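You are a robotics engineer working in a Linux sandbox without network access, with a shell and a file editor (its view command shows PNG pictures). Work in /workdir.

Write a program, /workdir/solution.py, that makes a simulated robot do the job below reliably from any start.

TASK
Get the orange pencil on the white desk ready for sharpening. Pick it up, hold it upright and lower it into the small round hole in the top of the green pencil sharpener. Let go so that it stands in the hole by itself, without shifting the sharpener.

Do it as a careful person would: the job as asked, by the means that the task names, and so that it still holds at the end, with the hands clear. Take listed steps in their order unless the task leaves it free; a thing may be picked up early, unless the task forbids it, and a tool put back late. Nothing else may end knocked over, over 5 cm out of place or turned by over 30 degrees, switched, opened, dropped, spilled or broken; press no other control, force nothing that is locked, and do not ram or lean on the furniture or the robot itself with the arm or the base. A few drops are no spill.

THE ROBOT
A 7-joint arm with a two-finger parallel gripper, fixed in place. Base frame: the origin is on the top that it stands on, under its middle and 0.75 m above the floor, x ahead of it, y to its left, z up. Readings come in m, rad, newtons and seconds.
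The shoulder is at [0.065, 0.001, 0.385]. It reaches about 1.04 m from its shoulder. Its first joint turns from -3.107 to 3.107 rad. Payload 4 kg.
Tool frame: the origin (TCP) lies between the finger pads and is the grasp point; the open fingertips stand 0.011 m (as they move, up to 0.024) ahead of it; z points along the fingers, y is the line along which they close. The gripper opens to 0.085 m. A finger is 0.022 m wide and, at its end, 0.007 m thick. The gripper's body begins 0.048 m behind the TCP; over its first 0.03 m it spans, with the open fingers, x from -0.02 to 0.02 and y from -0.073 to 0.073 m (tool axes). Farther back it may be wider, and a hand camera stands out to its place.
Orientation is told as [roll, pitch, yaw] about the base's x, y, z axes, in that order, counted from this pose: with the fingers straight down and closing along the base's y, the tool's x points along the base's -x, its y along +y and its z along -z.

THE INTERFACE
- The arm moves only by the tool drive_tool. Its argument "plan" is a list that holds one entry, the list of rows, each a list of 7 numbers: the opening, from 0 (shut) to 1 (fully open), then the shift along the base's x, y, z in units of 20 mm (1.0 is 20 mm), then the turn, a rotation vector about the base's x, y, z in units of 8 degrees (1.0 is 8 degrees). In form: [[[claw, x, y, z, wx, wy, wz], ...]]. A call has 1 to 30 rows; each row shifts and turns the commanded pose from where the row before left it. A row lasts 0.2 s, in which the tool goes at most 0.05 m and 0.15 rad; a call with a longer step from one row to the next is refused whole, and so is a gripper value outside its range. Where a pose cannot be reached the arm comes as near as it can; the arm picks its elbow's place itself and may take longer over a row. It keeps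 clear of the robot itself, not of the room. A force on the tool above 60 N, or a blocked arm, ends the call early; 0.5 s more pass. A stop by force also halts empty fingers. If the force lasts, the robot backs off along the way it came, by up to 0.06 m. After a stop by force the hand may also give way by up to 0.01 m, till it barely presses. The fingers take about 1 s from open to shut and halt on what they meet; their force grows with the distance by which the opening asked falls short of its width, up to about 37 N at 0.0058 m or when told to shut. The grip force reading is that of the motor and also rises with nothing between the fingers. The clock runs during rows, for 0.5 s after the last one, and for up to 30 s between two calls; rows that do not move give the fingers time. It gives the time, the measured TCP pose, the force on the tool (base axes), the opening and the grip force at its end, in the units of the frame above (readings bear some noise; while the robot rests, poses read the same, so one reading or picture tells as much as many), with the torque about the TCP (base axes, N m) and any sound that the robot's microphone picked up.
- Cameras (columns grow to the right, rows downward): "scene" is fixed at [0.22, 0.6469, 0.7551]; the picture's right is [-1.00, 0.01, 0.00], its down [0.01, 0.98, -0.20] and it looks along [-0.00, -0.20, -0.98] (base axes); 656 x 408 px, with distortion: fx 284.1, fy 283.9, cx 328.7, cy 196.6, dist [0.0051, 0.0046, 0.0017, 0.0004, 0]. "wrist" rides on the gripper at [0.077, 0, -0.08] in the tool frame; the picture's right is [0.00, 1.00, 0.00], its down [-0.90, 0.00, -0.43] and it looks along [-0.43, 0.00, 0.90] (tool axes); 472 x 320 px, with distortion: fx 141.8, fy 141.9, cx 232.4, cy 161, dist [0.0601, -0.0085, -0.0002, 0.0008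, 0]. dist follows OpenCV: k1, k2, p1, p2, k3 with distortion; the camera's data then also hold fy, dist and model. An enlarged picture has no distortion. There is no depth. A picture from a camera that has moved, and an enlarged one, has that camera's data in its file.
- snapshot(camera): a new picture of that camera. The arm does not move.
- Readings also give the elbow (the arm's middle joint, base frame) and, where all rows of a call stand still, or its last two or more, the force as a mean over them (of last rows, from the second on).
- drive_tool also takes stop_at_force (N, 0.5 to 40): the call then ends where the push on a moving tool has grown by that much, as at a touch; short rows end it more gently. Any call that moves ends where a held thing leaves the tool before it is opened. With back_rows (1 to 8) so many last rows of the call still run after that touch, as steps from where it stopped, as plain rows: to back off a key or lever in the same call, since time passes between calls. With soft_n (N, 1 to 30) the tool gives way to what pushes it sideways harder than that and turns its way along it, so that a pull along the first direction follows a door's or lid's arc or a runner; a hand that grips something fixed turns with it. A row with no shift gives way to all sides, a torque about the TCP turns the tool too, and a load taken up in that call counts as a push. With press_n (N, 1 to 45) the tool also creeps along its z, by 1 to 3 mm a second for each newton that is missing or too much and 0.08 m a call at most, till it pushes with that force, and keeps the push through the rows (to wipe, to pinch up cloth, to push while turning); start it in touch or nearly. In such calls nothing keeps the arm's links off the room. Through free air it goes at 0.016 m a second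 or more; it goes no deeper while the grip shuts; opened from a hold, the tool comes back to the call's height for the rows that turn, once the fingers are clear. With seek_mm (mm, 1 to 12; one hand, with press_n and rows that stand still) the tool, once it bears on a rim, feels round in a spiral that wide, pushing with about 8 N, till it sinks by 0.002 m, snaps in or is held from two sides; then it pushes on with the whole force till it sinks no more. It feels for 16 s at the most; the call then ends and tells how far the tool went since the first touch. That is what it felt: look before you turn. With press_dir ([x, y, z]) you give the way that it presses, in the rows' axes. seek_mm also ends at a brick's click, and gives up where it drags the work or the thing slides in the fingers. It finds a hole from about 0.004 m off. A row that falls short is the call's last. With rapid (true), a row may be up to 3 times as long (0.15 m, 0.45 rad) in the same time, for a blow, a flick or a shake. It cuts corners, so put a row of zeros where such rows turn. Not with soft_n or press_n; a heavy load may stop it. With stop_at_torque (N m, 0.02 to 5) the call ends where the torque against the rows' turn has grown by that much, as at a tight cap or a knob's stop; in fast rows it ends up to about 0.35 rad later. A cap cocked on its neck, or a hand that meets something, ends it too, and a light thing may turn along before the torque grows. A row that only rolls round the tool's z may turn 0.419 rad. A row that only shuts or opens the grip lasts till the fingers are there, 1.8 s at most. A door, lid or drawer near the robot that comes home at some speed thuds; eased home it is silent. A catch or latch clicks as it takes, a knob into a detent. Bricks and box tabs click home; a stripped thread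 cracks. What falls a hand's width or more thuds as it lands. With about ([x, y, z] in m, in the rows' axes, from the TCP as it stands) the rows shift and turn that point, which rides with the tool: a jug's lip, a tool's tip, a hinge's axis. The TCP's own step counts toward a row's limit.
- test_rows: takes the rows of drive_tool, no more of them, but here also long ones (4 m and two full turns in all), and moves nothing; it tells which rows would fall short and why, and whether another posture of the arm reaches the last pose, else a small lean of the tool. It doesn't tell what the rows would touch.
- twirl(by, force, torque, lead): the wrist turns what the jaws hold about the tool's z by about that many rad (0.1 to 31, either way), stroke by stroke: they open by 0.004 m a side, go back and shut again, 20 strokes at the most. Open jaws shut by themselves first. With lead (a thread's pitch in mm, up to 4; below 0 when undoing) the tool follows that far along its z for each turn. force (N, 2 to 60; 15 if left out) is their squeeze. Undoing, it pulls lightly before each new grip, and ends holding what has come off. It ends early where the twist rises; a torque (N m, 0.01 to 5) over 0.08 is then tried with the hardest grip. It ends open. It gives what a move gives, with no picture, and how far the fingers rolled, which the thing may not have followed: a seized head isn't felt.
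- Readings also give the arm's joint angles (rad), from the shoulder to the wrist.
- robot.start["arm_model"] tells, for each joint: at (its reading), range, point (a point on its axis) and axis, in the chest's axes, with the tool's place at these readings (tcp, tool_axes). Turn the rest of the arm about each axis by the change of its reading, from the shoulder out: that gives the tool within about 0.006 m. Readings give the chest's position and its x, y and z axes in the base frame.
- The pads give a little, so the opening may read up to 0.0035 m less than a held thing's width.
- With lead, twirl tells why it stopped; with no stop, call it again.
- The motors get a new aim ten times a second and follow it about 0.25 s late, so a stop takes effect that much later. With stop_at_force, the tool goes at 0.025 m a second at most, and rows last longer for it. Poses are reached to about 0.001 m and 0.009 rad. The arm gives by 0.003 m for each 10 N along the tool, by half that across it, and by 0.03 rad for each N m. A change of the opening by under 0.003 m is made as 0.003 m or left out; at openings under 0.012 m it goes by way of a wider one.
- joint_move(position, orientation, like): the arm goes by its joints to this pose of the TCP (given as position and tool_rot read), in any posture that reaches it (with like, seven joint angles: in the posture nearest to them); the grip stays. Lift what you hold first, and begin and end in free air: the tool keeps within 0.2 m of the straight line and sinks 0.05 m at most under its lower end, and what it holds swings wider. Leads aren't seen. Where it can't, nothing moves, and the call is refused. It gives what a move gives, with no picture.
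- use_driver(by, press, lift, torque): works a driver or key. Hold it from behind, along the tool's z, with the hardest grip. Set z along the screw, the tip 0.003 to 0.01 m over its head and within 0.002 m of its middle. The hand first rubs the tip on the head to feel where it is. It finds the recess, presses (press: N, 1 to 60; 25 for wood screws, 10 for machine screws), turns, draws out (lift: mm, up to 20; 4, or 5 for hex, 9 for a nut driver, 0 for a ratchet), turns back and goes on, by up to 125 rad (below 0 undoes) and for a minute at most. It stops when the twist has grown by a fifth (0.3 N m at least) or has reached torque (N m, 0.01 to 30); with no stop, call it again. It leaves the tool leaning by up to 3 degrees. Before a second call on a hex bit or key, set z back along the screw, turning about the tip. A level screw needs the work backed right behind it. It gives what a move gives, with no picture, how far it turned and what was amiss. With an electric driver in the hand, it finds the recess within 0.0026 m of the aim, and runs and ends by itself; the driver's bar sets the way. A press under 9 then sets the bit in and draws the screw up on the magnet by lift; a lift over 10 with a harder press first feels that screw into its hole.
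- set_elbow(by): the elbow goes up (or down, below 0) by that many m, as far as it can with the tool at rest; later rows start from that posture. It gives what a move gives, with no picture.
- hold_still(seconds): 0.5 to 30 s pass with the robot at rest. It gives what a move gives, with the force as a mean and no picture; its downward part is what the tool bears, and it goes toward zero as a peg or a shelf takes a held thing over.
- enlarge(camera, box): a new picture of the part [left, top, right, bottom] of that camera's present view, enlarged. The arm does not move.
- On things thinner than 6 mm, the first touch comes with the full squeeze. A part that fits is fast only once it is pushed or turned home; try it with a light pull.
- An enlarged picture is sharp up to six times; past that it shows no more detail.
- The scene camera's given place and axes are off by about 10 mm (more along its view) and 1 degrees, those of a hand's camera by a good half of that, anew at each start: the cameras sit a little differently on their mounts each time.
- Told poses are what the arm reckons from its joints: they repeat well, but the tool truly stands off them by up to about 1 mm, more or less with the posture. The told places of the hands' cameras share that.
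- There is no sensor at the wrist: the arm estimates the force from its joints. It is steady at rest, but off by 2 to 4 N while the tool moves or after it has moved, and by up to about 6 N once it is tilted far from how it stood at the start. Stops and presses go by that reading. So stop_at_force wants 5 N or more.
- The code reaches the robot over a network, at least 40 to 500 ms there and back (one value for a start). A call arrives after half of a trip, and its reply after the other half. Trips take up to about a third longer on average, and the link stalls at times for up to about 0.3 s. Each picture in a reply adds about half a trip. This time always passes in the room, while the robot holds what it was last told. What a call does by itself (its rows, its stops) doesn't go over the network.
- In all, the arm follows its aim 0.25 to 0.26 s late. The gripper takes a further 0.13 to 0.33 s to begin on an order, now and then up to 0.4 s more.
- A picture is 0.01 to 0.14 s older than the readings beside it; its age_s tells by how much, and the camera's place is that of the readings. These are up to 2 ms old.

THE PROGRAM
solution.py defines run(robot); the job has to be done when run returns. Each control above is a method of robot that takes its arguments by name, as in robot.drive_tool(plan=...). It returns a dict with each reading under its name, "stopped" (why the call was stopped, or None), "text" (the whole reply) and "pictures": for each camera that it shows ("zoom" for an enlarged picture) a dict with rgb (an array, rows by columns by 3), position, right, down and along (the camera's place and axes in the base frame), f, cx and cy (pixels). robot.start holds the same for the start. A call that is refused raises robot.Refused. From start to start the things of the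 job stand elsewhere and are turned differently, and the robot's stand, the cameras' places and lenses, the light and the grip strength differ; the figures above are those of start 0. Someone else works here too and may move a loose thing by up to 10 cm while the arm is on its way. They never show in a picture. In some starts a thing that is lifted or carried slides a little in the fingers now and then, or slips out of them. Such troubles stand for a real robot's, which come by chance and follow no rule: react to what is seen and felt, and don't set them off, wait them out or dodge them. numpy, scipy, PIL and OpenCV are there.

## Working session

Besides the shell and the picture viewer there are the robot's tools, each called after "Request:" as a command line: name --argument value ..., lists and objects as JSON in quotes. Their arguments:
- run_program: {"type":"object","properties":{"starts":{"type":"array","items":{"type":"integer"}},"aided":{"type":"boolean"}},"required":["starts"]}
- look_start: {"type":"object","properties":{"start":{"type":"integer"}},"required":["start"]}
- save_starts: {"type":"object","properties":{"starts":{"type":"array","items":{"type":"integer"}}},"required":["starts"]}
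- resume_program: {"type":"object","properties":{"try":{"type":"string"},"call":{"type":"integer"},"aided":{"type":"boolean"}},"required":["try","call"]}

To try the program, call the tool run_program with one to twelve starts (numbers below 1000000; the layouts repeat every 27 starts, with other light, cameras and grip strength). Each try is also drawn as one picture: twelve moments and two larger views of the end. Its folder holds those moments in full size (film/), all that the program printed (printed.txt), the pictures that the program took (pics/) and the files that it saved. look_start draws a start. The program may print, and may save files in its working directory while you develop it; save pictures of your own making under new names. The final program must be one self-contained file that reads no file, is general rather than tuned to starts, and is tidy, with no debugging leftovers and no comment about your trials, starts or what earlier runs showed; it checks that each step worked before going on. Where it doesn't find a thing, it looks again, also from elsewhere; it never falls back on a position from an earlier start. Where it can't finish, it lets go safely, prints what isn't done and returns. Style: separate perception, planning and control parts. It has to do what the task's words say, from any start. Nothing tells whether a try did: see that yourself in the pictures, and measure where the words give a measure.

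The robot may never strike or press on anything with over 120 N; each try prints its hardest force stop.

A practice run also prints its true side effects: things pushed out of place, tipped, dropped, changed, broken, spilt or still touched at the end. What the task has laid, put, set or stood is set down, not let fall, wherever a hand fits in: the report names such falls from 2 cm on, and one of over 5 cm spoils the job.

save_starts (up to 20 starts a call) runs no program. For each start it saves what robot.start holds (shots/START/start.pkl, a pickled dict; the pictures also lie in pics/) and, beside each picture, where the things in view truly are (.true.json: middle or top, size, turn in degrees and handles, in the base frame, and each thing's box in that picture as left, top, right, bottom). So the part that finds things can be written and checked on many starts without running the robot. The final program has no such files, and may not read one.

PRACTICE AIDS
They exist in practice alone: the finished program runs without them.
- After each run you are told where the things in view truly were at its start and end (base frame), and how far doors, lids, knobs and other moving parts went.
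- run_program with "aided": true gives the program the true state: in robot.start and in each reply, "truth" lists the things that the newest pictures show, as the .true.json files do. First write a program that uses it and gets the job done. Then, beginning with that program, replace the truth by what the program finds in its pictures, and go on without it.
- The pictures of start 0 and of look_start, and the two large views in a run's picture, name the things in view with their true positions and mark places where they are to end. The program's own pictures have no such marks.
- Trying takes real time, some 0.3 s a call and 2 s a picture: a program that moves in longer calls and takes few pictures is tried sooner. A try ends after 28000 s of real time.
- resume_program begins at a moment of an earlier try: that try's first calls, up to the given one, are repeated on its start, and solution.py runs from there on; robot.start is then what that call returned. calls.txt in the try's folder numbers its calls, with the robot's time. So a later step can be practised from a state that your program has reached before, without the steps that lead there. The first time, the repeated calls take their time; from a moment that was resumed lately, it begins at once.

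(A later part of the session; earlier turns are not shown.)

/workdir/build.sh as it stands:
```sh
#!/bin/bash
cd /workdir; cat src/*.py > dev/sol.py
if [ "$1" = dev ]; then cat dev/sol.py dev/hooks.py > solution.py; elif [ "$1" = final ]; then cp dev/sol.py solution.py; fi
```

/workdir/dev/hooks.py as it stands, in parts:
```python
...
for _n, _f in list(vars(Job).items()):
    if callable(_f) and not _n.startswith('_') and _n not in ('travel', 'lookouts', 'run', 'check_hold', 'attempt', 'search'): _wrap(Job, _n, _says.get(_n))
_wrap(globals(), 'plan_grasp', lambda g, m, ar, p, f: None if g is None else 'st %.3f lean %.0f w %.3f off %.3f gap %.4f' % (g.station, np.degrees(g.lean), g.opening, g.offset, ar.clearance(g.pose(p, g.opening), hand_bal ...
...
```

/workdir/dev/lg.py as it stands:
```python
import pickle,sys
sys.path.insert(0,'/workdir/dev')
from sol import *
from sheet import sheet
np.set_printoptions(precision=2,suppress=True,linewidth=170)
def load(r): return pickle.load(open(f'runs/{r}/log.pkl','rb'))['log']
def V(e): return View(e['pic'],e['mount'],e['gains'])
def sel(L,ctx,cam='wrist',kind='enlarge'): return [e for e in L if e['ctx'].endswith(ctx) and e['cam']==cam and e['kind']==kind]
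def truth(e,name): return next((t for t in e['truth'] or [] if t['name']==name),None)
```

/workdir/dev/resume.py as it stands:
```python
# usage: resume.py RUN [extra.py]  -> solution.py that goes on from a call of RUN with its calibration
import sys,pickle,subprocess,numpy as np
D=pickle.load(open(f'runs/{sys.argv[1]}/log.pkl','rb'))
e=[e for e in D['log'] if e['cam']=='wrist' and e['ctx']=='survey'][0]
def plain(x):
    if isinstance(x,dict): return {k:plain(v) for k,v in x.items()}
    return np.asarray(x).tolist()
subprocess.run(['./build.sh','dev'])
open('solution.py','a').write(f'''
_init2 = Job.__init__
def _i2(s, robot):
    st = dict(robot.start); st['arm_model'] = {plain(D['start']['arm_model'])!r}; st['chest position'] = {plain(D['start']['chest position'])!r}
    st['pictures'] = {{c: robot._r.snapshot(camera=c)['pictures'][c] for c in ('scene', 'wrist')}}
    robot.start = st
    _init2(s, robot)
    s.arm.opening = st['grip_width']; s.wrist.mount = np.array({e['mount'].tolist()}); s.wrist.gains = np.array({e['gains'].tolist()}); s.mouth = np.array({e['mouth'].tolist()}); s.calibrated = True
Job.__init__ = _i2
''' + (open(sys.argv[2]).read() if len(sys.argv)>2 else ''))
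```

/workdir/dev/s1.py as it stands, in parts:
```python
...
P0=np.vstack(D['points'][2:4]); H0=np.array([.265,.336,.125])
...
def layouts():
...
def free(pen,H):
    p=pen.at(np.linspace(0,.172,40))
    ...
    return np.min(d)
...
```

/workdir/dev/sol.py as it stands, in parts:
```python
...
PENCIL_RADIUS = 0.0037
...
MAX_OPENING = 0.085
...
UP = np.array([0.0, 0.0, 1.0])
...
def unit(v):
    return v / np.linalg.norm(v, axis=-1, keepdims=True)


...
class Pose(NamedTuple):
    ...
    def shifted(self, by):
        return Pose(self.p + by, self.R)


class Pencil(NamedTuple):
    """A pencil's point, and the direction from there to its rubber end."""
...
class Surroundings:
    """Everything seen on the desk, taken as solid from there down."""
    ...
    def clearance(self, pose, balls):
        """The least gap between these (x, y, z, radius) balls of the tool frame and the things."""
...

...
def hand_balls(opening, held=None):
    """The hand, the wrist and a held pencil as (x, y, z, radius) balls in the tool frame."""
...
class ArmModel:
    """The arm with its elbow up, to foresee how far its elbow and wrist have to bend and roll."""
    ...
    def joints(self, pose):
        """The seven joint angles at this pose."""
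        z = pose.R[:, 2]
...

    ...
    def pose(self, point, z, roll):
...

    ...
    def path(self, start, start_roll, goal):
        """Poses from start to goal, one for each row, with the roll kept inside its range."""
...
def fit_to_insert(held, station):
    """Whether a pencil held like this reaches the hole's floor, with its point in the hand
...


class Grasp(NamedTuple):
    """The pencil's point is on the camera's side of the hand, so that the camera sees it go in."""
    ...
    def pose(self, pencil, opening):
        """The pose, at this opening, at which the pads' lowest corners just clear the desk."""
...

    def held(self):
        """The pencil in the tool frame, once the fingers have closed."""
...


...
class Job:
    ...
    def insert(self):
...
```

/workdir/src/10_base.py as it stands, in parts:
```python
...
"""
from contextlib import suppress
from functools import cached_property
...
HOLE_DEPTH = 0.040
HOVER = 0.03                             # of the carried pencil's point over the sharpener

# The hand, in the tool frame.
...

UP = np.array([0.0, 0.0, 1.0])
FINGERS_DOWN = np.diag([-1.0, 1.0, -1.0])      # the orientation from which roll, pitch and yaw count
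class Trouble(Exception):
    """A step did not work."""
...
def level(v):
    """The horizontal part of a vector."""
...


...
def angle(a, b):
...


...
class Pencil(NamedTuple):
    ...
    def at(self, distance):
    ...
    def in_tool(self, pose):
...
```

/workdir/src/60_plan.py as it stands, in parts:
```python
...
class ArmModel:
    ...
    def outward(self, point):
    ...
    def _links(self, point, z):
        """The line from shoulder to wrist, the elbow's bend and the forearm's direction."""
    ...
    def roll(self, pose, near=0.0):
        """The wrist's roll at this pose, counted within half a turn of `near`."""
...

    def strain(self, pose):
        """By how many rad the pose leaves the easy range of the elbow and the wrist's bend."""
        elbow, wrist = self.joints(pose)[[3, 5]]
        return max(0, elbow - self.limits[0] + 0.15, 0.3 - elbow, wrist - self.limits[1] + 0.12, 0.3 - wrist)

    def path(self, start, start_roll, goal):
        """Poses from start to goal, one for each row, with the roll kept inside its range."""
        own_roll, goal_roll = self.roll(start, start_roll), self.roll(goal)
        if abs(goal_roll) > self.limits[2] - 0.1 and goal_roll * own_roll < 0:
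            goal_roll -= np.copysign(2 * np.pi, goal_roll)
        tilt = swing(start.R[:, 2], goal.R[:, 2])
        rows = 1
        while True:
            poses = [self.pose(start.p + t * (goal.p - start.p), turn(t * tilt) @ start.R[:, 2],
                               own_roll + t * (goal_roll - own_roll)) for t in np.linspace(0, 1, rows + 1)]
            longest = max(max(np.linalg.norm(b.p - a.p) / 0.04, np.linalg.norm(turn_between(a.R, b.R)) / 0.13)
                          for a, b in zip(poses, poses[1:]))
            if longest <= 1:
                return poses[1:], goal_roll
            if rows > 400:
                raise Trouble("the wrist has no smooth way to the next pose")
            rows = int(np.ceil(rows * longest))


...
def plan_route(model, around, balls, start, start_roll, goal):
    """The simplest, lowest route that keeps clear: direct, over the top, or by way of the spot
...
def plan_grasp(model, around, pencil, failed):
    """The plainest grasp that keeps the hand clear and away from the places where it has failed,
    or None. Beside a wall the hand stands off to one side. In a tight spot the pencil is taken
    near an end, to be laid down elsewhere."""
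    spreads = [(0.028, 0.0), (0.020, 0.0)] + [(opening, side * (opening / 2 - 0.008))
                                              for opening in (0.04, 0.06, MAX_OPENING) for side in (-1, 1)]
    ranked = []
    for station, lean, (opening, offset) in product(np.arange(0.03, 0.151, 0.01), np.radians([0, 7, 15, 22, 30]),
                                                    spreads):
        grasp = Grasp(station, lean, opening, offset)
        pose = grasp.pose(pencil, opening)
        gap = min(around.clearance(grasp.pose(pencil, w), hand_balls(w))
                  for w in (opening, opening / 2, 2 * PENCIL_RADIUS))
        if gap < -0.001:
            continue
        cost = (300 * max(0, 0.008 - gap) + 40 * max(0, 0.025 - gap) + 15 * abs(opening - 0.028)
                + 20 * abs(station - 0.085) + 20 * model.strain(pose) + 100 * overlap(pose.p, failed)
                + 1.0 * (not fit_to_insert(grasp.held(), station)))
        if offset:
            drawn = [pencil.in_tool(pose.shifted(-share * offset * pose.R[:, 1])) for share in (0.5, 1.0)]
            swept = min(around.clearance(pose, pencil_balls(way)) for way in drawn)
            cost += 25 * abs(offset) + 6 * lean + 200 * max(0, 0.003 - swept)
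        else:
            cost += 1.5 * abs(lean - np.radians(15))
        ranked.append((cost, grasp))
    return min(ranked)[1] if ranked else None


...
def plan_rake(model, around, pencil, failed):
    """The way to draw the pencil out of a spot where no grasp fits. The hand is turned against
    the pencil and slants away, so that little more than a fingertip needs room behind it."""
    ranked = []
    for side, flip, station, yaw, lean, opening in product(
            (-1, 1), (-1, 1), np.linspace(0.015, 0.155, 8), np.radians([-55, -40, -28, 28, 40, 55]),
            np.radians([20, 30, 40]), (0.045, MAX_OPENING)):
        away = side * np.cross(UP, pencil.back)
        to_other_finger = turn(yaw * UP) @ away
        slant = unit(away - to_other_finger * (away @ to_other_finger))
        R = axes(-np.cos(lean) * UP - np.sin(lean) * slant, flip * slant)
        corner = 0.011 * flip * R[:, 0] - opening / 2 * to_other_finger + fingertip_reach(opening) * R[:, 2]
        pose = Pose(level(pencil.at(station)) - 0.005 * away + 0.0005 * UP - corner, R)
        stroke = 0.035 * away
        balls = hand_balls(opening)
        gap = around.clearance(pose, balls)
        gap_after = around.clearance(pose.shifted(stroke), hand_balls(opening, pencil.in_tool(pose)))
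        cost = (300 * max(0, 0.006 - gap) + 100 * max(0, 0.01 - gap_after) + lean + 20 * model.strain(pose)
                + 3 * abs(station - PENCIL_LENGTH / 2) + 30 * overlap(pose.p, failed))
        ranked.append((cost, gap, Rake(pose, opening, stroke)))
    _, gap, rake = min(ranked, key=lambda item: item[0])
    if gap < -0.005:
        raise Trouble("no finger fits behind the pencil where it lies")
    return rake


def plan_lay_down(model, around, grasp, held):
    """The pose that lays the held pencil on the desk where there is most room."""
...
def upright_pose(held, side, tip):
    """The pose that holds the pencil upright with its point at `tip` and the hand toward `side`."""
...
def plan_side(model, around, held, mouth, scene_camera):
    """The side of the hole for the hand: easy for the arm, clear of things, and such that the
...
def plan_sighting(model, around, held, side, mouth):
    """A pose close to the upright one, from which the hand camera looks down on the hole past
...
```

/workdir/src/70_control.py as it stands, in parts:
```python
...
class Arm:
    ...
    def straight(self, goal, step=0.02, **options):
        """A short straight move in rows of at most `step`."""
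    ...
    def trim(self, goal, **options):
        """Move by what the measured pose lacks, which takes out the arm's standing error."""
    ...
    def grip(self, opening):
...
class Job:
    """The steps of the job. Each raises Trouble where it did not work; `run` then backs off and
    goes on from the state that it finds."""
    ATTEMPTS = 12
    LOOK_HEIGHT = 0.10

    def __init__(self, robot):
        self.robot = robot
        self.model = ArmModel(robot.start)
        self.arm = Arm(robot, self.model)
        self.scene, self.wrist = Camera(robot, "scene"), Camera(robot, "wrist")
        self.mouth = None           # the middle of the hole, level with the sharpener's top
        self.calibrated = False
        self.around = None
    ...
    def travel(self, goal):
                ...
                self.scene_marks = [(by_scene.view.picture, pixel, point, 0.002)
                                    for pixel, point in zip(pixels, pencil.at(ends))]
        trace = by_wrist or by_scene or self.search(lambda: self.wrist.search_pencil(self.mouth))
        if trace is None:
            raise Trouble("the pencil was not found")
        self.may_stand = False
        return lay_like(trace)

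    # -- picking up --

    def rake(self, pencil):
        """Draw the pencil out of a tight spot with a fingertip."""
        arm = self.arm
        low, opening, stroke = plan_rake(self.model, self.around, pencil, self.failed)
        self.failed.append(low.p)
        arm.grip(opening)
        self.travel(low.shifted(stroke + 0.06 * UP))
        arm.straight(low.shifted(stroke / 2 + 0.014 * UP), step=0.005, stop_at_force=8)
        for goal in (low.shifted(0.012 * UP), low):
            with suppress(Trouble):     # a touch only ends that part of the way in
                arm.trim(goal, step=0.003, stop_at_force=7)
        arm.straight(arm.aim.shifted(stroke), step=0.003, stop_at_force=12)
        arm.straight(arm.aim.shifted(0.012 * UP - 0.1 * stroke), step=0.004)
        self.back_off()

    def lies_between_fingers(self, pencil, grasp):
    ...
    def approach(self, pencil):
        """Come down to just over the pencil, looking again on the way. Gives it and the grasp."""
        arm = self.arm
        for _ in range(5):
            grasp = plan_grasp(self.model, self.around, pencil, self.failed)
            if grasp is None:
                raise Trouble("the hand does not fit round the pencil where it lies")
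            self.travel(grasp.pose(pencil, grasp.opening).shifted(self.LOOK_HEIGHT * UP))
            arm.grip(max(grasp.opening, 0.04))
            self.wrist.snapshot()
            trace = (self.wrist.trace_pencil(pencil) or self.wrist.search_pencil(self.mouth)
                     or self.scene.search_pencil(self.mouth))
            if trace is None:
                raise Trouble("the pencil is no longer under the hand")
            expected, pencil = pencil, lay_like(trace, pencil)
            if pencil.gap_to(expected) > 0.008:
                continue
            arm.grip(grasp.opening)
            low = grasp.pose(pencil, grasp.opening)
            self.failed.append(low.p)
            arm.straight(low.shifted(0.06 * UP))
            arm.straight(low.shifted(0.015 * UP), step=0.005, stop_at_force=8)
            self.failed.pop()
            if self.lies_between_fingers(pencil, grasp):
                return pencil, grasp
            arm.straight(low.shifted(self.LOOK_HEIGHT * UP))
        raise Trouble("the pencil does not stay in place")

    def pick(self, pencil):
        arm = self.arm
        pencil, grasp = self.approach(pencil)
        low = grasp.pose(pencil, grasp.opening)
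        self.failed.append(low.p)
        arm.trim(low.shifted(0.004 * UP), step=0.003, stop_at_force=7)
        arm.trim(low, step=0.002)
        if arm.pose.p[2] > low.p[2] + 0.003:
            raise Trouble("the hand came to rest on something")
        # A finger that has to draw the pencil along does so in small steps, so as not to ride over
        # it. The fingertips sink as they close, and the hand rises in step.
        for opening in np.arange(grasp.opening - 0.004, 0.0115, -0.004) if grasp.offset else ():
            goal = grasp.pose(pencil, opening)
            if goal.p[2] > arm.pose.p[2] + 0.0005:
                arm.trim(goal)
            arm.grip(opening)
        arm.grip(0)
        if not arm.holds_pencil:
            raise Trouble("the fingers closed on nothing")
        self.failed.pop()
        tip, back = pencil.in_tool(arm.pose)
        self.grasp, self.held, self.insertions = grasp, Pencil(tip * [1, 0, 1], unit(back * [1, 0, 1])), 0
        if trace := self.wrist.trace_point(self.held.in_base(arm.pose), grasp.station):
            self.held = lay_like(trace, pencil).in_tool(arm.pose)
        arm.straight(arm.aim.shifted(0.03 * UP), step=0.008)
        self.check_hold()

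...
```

```bash
cd /workdir; cat dev/s1.py | head -50; cat > dev/h9.py <<'E'
import sys; sys.path.insert(0,'dev')
from lg import *
D=pickle.load(open('runs/022_start132/log.pkl','rb')); e=[e for e in D['log'] if e['ctx']=='survey'][0]
model=ArmModel(D['start']); ar=Surroundings(np.vstack(D['points'][:2]),e['mouth']); pen=Pencil(np.array([.4301,.6627,.0037]),unit(np.array([-878.7,477.3,0])))
print(model.upper_arm,model.forearm,model.hand,model.shoulder)
spreads = [(0.028, 0.0), (0.020, 0.0)] + [(o, s * (o / 2 - 0.008)) for o in (0.04, 0.06, MAX_OPENING) for s in (-1, 1)]
for st,lean,(o,off) in product(np.arange(0.03, 0.151, 0.01), np.radians([0, 7, 15, 22, 30]),spreads):
    g=Grasp(st,lean,o,off); p=g.pose(pen,o)
    gap=min(ar.clearance(g.pose(pen, w), hand_balls(w)) for w in (o, o / 2, 2 * PENCIL_RADIUS))
    if gap>-.003: print('%.2f %2.0f %.3f %.3f gap %.1f'%(st,np.degrees(lean),o,off,1000*gap),model.joints(p)[3].round(2),model.joints(p.shifted(.1*UP))[3].round(2),fit_to_insert(g.held(),st))
E
python dev/h9.py
```

```text
import sys,glob,json; sys.path.insert(0,'/workdir/dev')
from lg import *
D=pickle.load(open('runs/013_start31/log.pkl','rb')); model=ArmModel(D['start'])
P0=np.vstack(D['points'][2:4]); H0=np.array([.265,.336,.125])
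U=np.array([1,1,0])/2**.5; Vv=np.array([-1,1,0])/2**.5
def layouts():
    out=[]
    for s in range(27):
        T={}
        for f in glob.glob(f'shots/{s}/pics/*.true.json'):
            d=json.load(open(f)); d=d if isinstance(d,list) else d.get('things',d.get('truth'))
            for t in d: T[t['name']]=t
        out.append(T)
    return out
def box_dist(p,c,half,yaw):
    a=np.radians(yaw); R=np.array([[np.cos(a),np.sin(a)],[-np.sin(a),np.cos(a)]]); q=np.abs((p[...,:2]-c[:2])@R.T)-half
    return np.linalg.norm(np.maximum(q,0),axis=-1)
def free(pen,H):
    p=pen.at(np.linspace(0,.172,40))
    d=[box_dist(p,H+(.376+.2)*U+.06*Vv,[.2,.185],45),box_dist(p,H+.305*U-.13*Vv,[.05,.11],-143),box_dist(p,H+.224*U+.1*Vv,[.03,.012],-115),box_dist(p,H,[.05,.07],45)]
    return np.min(d)
if __name__=='__main__':
    Ls=layouts(); print([ (s,list(T)[:0]) for s,T in enumerate(Ls) if 'pencil' not in T or 'sharpener hole' not in T])
    for s,T in enumerate(Ls):
        if 'pencil' in T and 'sharpener hole' in T:
            H=np.array(T['sharpener hole']['top']); c=np.array(T['pencil']['centre']); print(s,round((c-H)@U,3),round((c-H)@Vv,3),T['pencil']['yaw']-45)
0.42074945038585615 0.3144469748622174 0.30950051696241154 [ 0.06 -0.    0.38]
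0.07 30 0.085 0.035 gap -2.7 0.0 0.0 True
0.09 22 0.085 0.035 gap -1.0 0.0 0.0 True
0.09 30 0.040 0.012 gap 1.0 0.0 0.0 True
0.09 30 0.060 0.022 gap 1.5 0.0 0.0 True
0.09 30 0.085 0.035 gap -1.0 0.0 0.0 True
0.10  0 0.085 0.035 gap 0.4 0.0 0.13 True
0.10 22 0.040 0.012 gap -2.0 0.0 0.0 True
0.10 22 0.060 0.022 gap 0.5 0.0 0.0 True
0.10 30 0.028 0.000 gap -2.0 0.0 0.0 True
0.10 30 0.020 0.000 gap -2.0 0.0 0.0 True
0.10 30 0.040 0.012 gap 2.8 0.0 0.0 True
0.10 30 0.060 0.022 gap 2.8 0.0 0.0 True
0.11  0 0.085 0.035 gap 0.5 0.0 0.04 False
0.11  7 0.085 0.035 gap 1.5 0.0 0.0 True
0.11 15 0.040 0.012 gap -2.0 0.0 0.0 True
0.11 15 0.060 0.022 gap 1.5 0.0 0.0 True
0.11 15 0.085 0.035 gap 2.7 0.0 0.0 True
0.11 22 0.040 0.012 gap 4.0 0.0 0.0 True
0.11 22 0.060 0.022 gap 5.4 0.0 0.0 True
0.11 22 0.085 0.035 gap 5.4 0.0 0.0 True
0.11 30 0.028 0.000 gap -1.3 0.0 0.0 True
0.11 30 0.020 0.000 gap 1.5 0.0 0.0 True
0.11 30 0.040 0.012 gap 9.5 0.0 0.0 True
0.11 30 0.060 0.022 gap 10.2 0.0 0.0 True
0.11 30 0.085 0.035 gap 6.8 0.0 0.0 True
0.12  0 0.085 0.035 gap 5.4 0.0 0.0 False
0.12  7 0.085 0.035 gap 2.8 0.0 0.0 False
0.12 15 0.040 0.012 gap 2.3 0.0 0.0 True
0.12 15 0.060 0.022 gap 7.3 0.0 0.0 True
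0.12 15 0.085 0.035 gap 7.3 0.0 0.0 True
0.12 22 0.028 0.000 gap 1.0 0.0 0.0 True
0.12 22 0.020 0.000 gap 1.0 0.0 0.0 True
0.12 22 0.040 0.012 gap 10.2 0.0 0.0 True
0.12 22 0.060 0.022 gap 13.0 0.0 0.0 True
0.12 22 0.085 0.035 gap 13.0 0.0 0.0 True
0.12 30 0.028 0.000 gap 2.8 0.0 0.0 True
0.12 30 0.020 0.000 gap 2.8 0.0 0.0 True
0.12 30 0.040 0.012 gap 13.2 0.0 0.0 True
0.12 30 0.060 0.022 gap 15.7 0.0 0.0 True
0.12 30 0.085 0.035 gap 15.7 0.0 0.0 True
0.13  0 0.060 0.022 gap -2.6 0.0 0.0 False
0.13  0 0.085 0.035 gap 7.9 0.0 0.0 False
0.13  7 0.040 0.012 gap -2.0 0.0 0.0 False
0.13  7 0.060 0.022 gap 2.5 0.0 0.0 False
0.13  7 0.085 0.035 gap 10.2 0.0 0.0 False
0.13 15 0.040 0.012 gap 3.7 0.0 0.0 False
0.13 15 0.060 0.022 gap 12.2 0.0 0.0 False
0.13 15 0.085 0.035 gap 16.0 0.0 0.0 False
0.13 22 0.028 0.000 gap 0.5 0.0 0.0 True
0.13 22 0.020 0.000 gap 0.5 0.0 0.0 True
0.13 22 0.040 0.012 gap 11.2 0.0 0.0 True
0.13 22 0.060 0.022 gap 17.3 0.0 0.0 True
0.13 22 0.085 0.035 gap 17.3 0.0 0.0 True
0.13 30 0.028 0.000 gap 5.6 0.0 0.0 True
0.13 30 0.020 0.000 gap 5.4 0.0 0.0 True
0.13 30 0.040 0.012 gap 15.7 0.0 0.0 True
0.13 30 0.060 0.022 gap 17.7 0.0 0.0 True
0.13 30 0.085 0.035 gap 17.7 0.0 0.0 True
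0.14  0 0.060 0.022 gap 2.5 0.0 0.0 False
0.14  0 0.085 0.035 gap 13.1 0.0 0.0 False
0.14  7 0.040 0.012 gap 2.5 0.0 0.0 False
0.14  7 0.060 0.022 gap 10.1 0.0 0.0 False
0.14  7 0.085 0.035 gap 16.0 0.0 0.0 False
0.14 15 0.028 0.000 gap -1.3 0.0 0.0 False
0.14 15 0.020 0.000 gap -1.3 0.0 0.0 False
0.14 15 0.040 0.012 gap 9.0 0.0 0.0 False
0.14 15 0.060 0.022 gap 16.6 0.0 0.0 False
0.14 15 0.085 0.035 gap 20.0 0.0 0.0 False
0.14 22 0.028 0.000 gap 4.8 0.0 0.0 False
0.14 22 0.020 0.000 gap 4.8 0.0 0.0 False
0.14 22 0.040 0.012 gap 15.8 0.0 0.0 False
0.14 22 0.060 0.022 gap 21.5 0.0 0.0 False
0.14 22 0.085 0.035 gap 21.5 0.0 0.0 False
0.14 30 0.028 0.000 gap 7.0 0.0 0.0 False
0.14 30 0.020 0.000 gap 9.0 0.0 0.0 False
0.14 30 0.040 0.012 gap 17.5 0.0 0.0 False
0.14 30 0.060 0.022 gap 22.7 0.0 0.0 False
0.14 30 0.085 0.035 gap 22.7 0.0 0.0 False
0.15  0 0.040 0.012 gap 1.7 0.0 0.0 False
0.15  0 0.060 0.022 gap 10.1 0.0 0.0 False
0.15  0 0.085 0.035 gap 18.6 0.0 0.0 False
0.15  7 0.040 0.012 gap 1.7 0.0 0.0 False
0.15  7 0.060 0.022 gap 10.6 0.0 0.0 False
0.15  7 0.085 0.035 gap 21.3 0.0 0.0 False
0.15 15 0.028 0.000 gap 5.4 0.0 0.0 False
0.15 15 0.020 0.000 gap 5.9 0.0 0.0 False
0.15 15 0.040 0.012 gap 13.6 0.0 0.0 False
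0.15 15 0.060 0.022 gap 21.0 0.0 0.0 False
0.15 15 0.085 0.035 gap 23.1 0.0 0.0 False
0.15 22 0.028 0.000 gap 7.0 0.0 0.0 False
0.15 22 0.020 0.000 gap 7.0 0.0 0.0 False
0.15 22 0.040 0.012 gap 17.8 0.0 0.0 False
0.15 22 0.060 0.022 gap 23.9 0.0 0.0 False
0.15 22 0.085 0.035 gap 23.9 0.0 0.0 False
0.15 30 0.028 0.000 gap 12.1 0.0 0.0 False
0.15 30 0.020 0.000 gap 12.1 0.0 0.0 False
0.15 30 0.040 -0.012 gap 2.8 0.0 0.0 False
0.15 30 0.040 0.012 gap 21.7 0.0 0.0 False
0.15 30 0.060 0.022 gap 24.8 0.0 0.0 False
0.15 30 0.085 0.035 gap 24.8 0.0 0.0 False
```

```bash
cd /workdir && python - <<'E'
p='src/60_plan.py'; s=open(p).read()
old=s[s.index('    def strain(self, pose):'):s.index('    def path(self')]
s=s.replace(old,'''    def strain(self, pose):
        """By about how many rad the pose leaves the easy range of the elbow and the wrist's bend."""
        span, elbow, forearm = self._links(pose.p, pose.R[:, 2])
        stretch = np.linalg.norm(span) - (self.upper_arm + self.forearm - 0.008)
        wrist = angle(forearm, pose.R[:, 2])
        return max(0, elbow - self.limits[0] + 0.15, 30 * stretch, wrist - self.limits[1] + 0.12, 0.3 - wrist)

''')
s=s.replace('''    """The plainest grasp that keeps the hand clear and away from the places where it has failed,
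    or None. Beside a wall the hand stands off to one side. In a tight spot the pencil is taken
    near an end, to be laid down elsewhere."""''','''    """The plainest grasp within reach that keeps the hand clear and away from the places where it
    has failed, or None. Beside a wall the hand stands off to one side. In a tight spot the pencil
    is taken near an end, to be laid down elsewhere."""''')
s=s.replace('''        if gap < -0.001:
            continue
''','''        strain = max(model.strain(pose), model.strain(pose.shifted(LOOK_HEIGHT * UP)))
        if gap < -0.001 or strain > 0.08:
            continue
''')
s=s.replace("+ 20 * abs(station - 0.085) + 20 * model.strain(pose) +","+ 20 * abs(station - 0.085) + 20 * strain +")
s=s.replace('''    """The way to draw the pencil out of a spot where no grasp fits. The hand is turned against
    the pencil and slants away, so that little more than a fingertip needs room behind it."""''','''    """The way to draw the pencil out of a spot where no grasp fits or reaches. The hand is turned
    against the pencil and slants away, so that little more than a fingertip needs room behind it."""''')
open(p,'w').write(s)
p='src/10_base.py'; s=open(p).read()
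s=s.replace('''HOVER = 0.03                             # of the carried pencil's point over the sharpener
''','')
s=s.replace('''UP = np.array([0.0, 0.0, 1.0])''','''# Working heights.
LOOK_HEIGHT = 0.10                       # of the hand over its grasp, for a close look at the pencil
HOVER = 0.03                             # of the carried pencil's point over the sharpener

UP = np.array([0.0, 0.0, 1.0])''')
open(p,'w').write(s)
p='src/70_control.py'; s=open(p).read()
s=s.replace("    LOOK_HEIGHT = 0.10\n","").replace("self.LOOK_HEIGHT","LOOK_HEIGHT")
s=s.replace('''            self.travel(grasp.pose(pencil, grasp.opening).shifted(LOOK_HEIGHT * UP))
''','''            with self.trying(grasp.pose(pencil, grasp.opening)) as low:
                self.travel(low.shifted(LOOK_HEIGHT * UP))
''')
s=s.replace('''            low = grasp.pose(pencil, grasp.opening)
            self.failed.append(low.p)
            arm.straight(low.shifted(0.06 * UP))
            arm.straight(low.shifted(0.015 * UP), step=0.005, stop_at_force=8)
            self.failed.pop()
''','''            with self.trying(grasp.pose(pencil, grasp.opening)) as low:
                arm.straight(low.shifted(0.06 * UP))
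                arm.straight(low.shifted(0.015 * UP), step=0.005, stop_at_force=8)
''')
a=s.index("    def pick(self, pencil):"); b=s.index("        tip, back = pencil.in_tool(arm.pose)")
s=s[:a]+'''    def close_on(self, pencil, grasp):
        arm = self.arm
        with self.trying(grasp.pose(pencil, grasp.opening)) as low:
            arm.trim(low.shifted(0.004 * UP), step=0.003, stop_at_force=7)
            arm.trim(low, step=0.002)
            if arm.pose.p[2] > low.p[2] + 0.003:
                raise Trouble("the hand came to rest on something")
            # A finger that has to draw the pencil along does so in small steps, so as not to ride
            # over it. The fingertips sink as they close, and the hand rises in step.
            for opening in np.arange(grasp.opening - 0.004, 0.0115, -0.004) if grasp.offset else ():
                goal = grasp.pose(pencil, opening)
                if goal.p[2] > arm.pose.p[2] + 0.0005:
                    arm.trim(goal)
                arm.grip(opening)
            arm.grip(0)
            if not arm.holds_pencil:
                raise Trouble("the fingers closed on nothing")

    def pick(self, pencil):
        arm = self.arm
        pencil, grasp = self.approach(pencil)
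        self.close_on(pencil, grasp)
'''+s[b:]
s=s.replace('''    # -- picking up --

''','''    # -- picking up --

    @contextmanager
    def trying(self, pose):
        """Count this grasp pose among the failed ones, unless the block runs to its end."""
        self.failed.append(pose.p)
        yield pose
        self.failed.pop()

''')
s=s.replace('"""Draw the pencil out of a tight spot with a fingertip."""','"""Draw the pencil out of a tight or distant spot with a fingertip."""')
s=s.replace("the hand does not fit round the pencil where it lies","no grasp fits the pencil where it lies")
open(p,'w').write(s)
E
sed -i 's/from contextlib import suppress/from contextlib import contextmanager, suppress/' src/10_base.py
sed -i "s/not in ('travel',/not in ('trying', 'travel',/" dev/hooks.py
./build.sh dev; cat > dev/s3.py <<'E'
from s1 import *
from multiprocessing import Pool
Ls=layouts()
def chain(ar,H,pen):
    """simulate rake/grasp/lay-down/insert planning; gives a short story"""
    story=[]; failed=[]; outward=model.outward(H)
    sv=model.pose(level(model.shoulder)+.44*outward+.37*UP,.5*outward-UP,np.pi/2)
    def route(B,a,b,tag):
        R=plan_route(model,ar,B,a,model.roll(a),b); st=max(map(model.strain,R))
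        if st>.1: story.append(f'{tag}-strain {st:.2f}')
    try:
        for k in range(5):
            g=plan_grasp(model,ar,pen,failed)
            if g is not None: break
            r=plan_rake(model,ar,pen,failed); failed.append(r.pose.p)
            story.append('rake(gap %.0f st %.2f u %.1f)'%(1000*ar.clearance(r.pose,hand_balls(r.opening)),model.strain(r.pose),r.stroke@U/.035))
            route(hand_balls(r.opening),sv,r.pose.shifted(r.stroke+.06*UP),'torake')
            pen=Pencil(pen.tip+r.stroke*.8,pen.back)
        else: return story+['NEVER']
        low=g.pose(pen,g.opening); route(hand_balls(.085),sv,low.shifted(.1*UP),'look')
        held=g.held(); up=low.shifted(.033*UP); B=hand_balls(0,held)
        if not fit_to_insert(held,g.station):
            route(B,up,plan_lay_down(model,ar,g,held).shifted(.05*UP),'lay'); return story+['lay']
        side=plan_side(model,ar,held,H,H+np.array([.1,.3,.6])); route(B,up,plan_sighting(model,ar,held,side,H),'carry')
        st=max(model.strain(upright_pose(held,side,H+d*UP)) for d in (.03,-.04))
        if st>.05: story.append('insert-strain %.2f'%st)
    except Trouble as t: story.append('TROUBLE '+str(t))
    return story
def job(s):
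    rng=np.random.default_rng(s); T=Ls[s]
    H=np.array(T['sharpener hole']['top']); H[2]=.125; c=np.array(T['pencil']['centre']); c[2]=.0037; a=np.radians(T['pencil']['yaw']); b=-np.array([np.cos(a),np.sin(a),0])
    ar=Surroundings(P0+H-H0,H); out=[]
    while len(out)<21:
        d=rng.uniform(.05,.1) if out else 0; t=rng.uniform(0,2*np.pi); pen=Pencil(c+d*np.array([np.cos(t),np.sin(t),0])-.086*b,b)
        if free(pen,H)<.0075 and out: continue
        out.append((s,d,pen,H,chain(ar,H,pen)))
    return out
if __name__=='__main__':
    with Pool(4) as p: R=sum(p.map(job,range(27),1),[])
    pickle.dump(R,open('dev/s3.pkl','wb'))
    print(len(R),'plain',sum(not r[4] for r in R),'lay only',sum(r[4]==['lay'] for r in R),'unmoved:',[(r[0],r[4]) for r in R if r[1]==0 and r[4]])
    for s,d,pen,H,story in R:
        if story and story!=['lay']:
            e=(pen.at(np.array([0,.172]))-H); print(s,'wall',(1000*(.376-e@U)).round(),'v',(1000*e@Vv).round(),story)
E
nproc; cd /workdir && time python dev/s3.py
```

```text
2Traceback (most recent call last):
  File "/workdir/dev/s3.py", line 1, in <module>
    from s1 import *
  File "/workdir/dev/s1.py", line 3, in <module>
    D=pickle.load(open('runs/013_start31/log.pkl','rb')); model=ArmModel(D['start'])
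                  ~~~~^^^^^^^^^^^^^^^^^^^^^^^^^^^^^^^^^
FileNotFoundError: [Errno 2] No such file or directory: 'runs/013_start31/log.pkl'

real	0m0.544s
user	0m0.645s
sys	0m0.061s
```

```bash
cd /workdir; ls; ls runs | tail -30; ls dev; cat dev/s1.py; cat dev/s3.py
```

```text
build.sh
dev
pics
runs
shots
solution.py
src
src_v1
start0
017_start112
017_start113
017_start114
017_start115
017_start116
017_start117
017_start118
017_start119
017_start120
017_start121
017_start122
017_start123
018_start57
018_start78
019_start111
020_start124
020_start125
020_start126
020_start127
020_start128
020_start129
020_start130
020_start131
020_start132
020_start133
020_start134
020_start135
021_start127
021_start132
022_start132
a1.py
a2.py
a3.py
a4.py
a5.py
a6.py
a7.py
a8.py
a9.py
c1.py
c2.py
common.py
ds.py
final_v1.py
h1.py
h2.py
h3.py
h4.py
h5.py
h6.py
h7.py
h8.py
h9.py
hooks.py
lay.py
lg.py
m1.py
map.py
o.png
p1.py
p2.py
p3.py
plot.py
r1.pkl
r1.py
r2.py
resume.py
s1.py
s2.pkl
s2.py
s3.py
say.sh
scene0.png
scene1.png
scene2.png
sheet.py
show.py
sol.py
t1.py
t2.py
t3.py
t4.py
t5.py
w1.py
w2.py
w3.py
wrist0.png
wrist1.png
wrist2.png
x.py
x_rake.py
import sys,glob,json; sys.path.insert(0,'/workdir/dev')
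from lg import *
D=pickle.load(open('runs/013_start31/log.pkl','rb')); model=ArmModel(D['start'])
P0=np.vstack(D['points'][2:4]); H0=np.array([.265,.336,.125])
U=np.array([1,1,0])/2**.5; Vv=np.array([-1,1,0])/2**.5
def layouts():
    out=[]
    for s in range(27):
        T={}
        for f in glob.glob(f'shots/{s}/pics/*.true.json'):
            d=json.load(open(f)); d=d if isinstance(d,list) else d.get('things',d.get('truth'))
            for t in d: T[t['name']]=t
        out.append(T)
    return out
def box_dist(p,c,half,yaw):
    a=np.radians(yaw); R=np.array([[np.cos(a),np.sin(a)],[-np.sin(a),np.cos(a)]]); q=np.abs((p[...,:2]-c[:2])@R.T)-half
    return np.linalg.norm(np.maximum(q,0),axis=-1)
def free(pen,H):
    p=pen.at(np.linspace(0,.172,40))
    d=[box_dist(p,H+(.376+.2)*U+.06*Vv,[.2,.185],45),box_dist(p,H+.305*U-.13*Vv,[.05,.11],-143),box_dist(p,H+.224*U+.1*Vv,[.03,.012],-115),box_dist(p,H,[.05,.07],45)]
    return np.min(d)
if __name__=='__main__':
    Ls=layouts(); print([ (s,list(T)[:0]) for s,T in enumerate(Ls) if 'pencil' not in T or 'sharpener hole' not in T])
    for s,T in enumerate(Ls):
        if 'pencil' in T and 'sharpener hole' in T:
            H=np.array(T['sharpener hole']['top']); c=np.array(T['pencil']['centre']); print(s,round((c-H)@U,3),round((c-H)@Vv,3),T['pencil']['yaw']-45)
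from s1 import *
from multiprocessing import Pool
Ls=layouts()
def chain(ar,H,pen):
    """simulate rake/grasp/lay-down/insert planning; gives a short story"""
    story=[]; failed=[]; outward=model.outward(H)
    sv=model.pose(level(model.shoulder)+.44*outward+.37*UP,.5*outward-UP,np.pi/2)
    def route(B,a,b,tag):
        R=plan_route(model,ar,B,a,model.roll(a),b); st=max(map(model.strain,R))
        if st>.1: story.append(f'{tag}-strain {st:.2f}')
    try:
        for k in range(5):
            g=plan_grasp(model,ar,pen,failed)
            if g is not None: break
            r=plan_rake(model,ar,pen,failed); failed.append(r.pose.p)
            story.append('rake(gap %.0f st %.2f u %.1f)'%(1000*ar.clearance(r.pose,hand_balls(r.opening)),model.strain(r.pose),r.stroke@U/.035))
            route(hand_balls(r.opening),sv,r.pose.shifted(r.stroke+.06*UP),'torake')
            pen=Pencil(pen.tip+r.stroke*.8,pen.back)
        else: return story+['NEVER']
        low=g.pose(pen,g.opening); route(hand_balls(.085),sv,low.shifted(.1*UP),'look')
        held=g.held(); up=low.shifted(.033*UP); B=hand_balls(0,held)
        if not fit_to_insert(held,g.station):
            route(B,up,plan_lay_down(model,ar,g,held).shifted(.05*UP),'lay'); return story+['lay']
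        side=plan_side(model,ar,held,H,H+np.array([.1,.3,.6])); route(B,up,plan_sighting(model,ar,held,side,H),'carry')
        st=max(model.strain(upright_pose(held,side,H+d*UP)) for d in (.03,-.04))
        if st>.05: story.append('insert-strain %.2f'%st)
    except Trouble as t: story.append('TROUBLE '+str(t))
    return story
def job(s):
    rng=np.random.default_rng(s); T=Ls[s]
    H=np.array(T['sharpener hole']['top']); H[2]=.125; c=np.array(T['pencil']['centre']); c[2]=.0037; a=np.radians(T['pencil']['yaw']); b=-np.array([np.cos(a),np.sin(a),0])
    ar=Surroundings(P0+H-H0,H); out=[]
    while len(out)<21:
        d=rng.uniform(.05,.1) if out else 0; t=rng.uniform(0,2*np.pi); pen=Pencil(c+d*np.array([np.cos(t),np.sin(t),0])-.086*b,b)
        if free(pen,H)<.0075 and out: continue
        out.append((s,d,pen,H,chain(ar,H,pen)))
    return out
if __name__=='__main__':
    with Pool(4) as p: R=sum(p.map(job,range(27),1),[])
    pickle.dump(R,open('dev/s3.pkl','wb'))
    print(len(R),'plain',sum(not r[4] for r in R),'lay only',sum(r[4]==['lay'] for r in R),'unmoved:',[(r[0],r[4]) for r in R if r[1]==0 and r[4]])
    for s,d,pen,H,story in R:
        if story and story!=['lay']:
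            e=(pen.at(np.array([0,.172]))-H); print(s,'wall',(1000*(.376-e@U)).round(),'v',(1000*e@Vv).round(),story)
```

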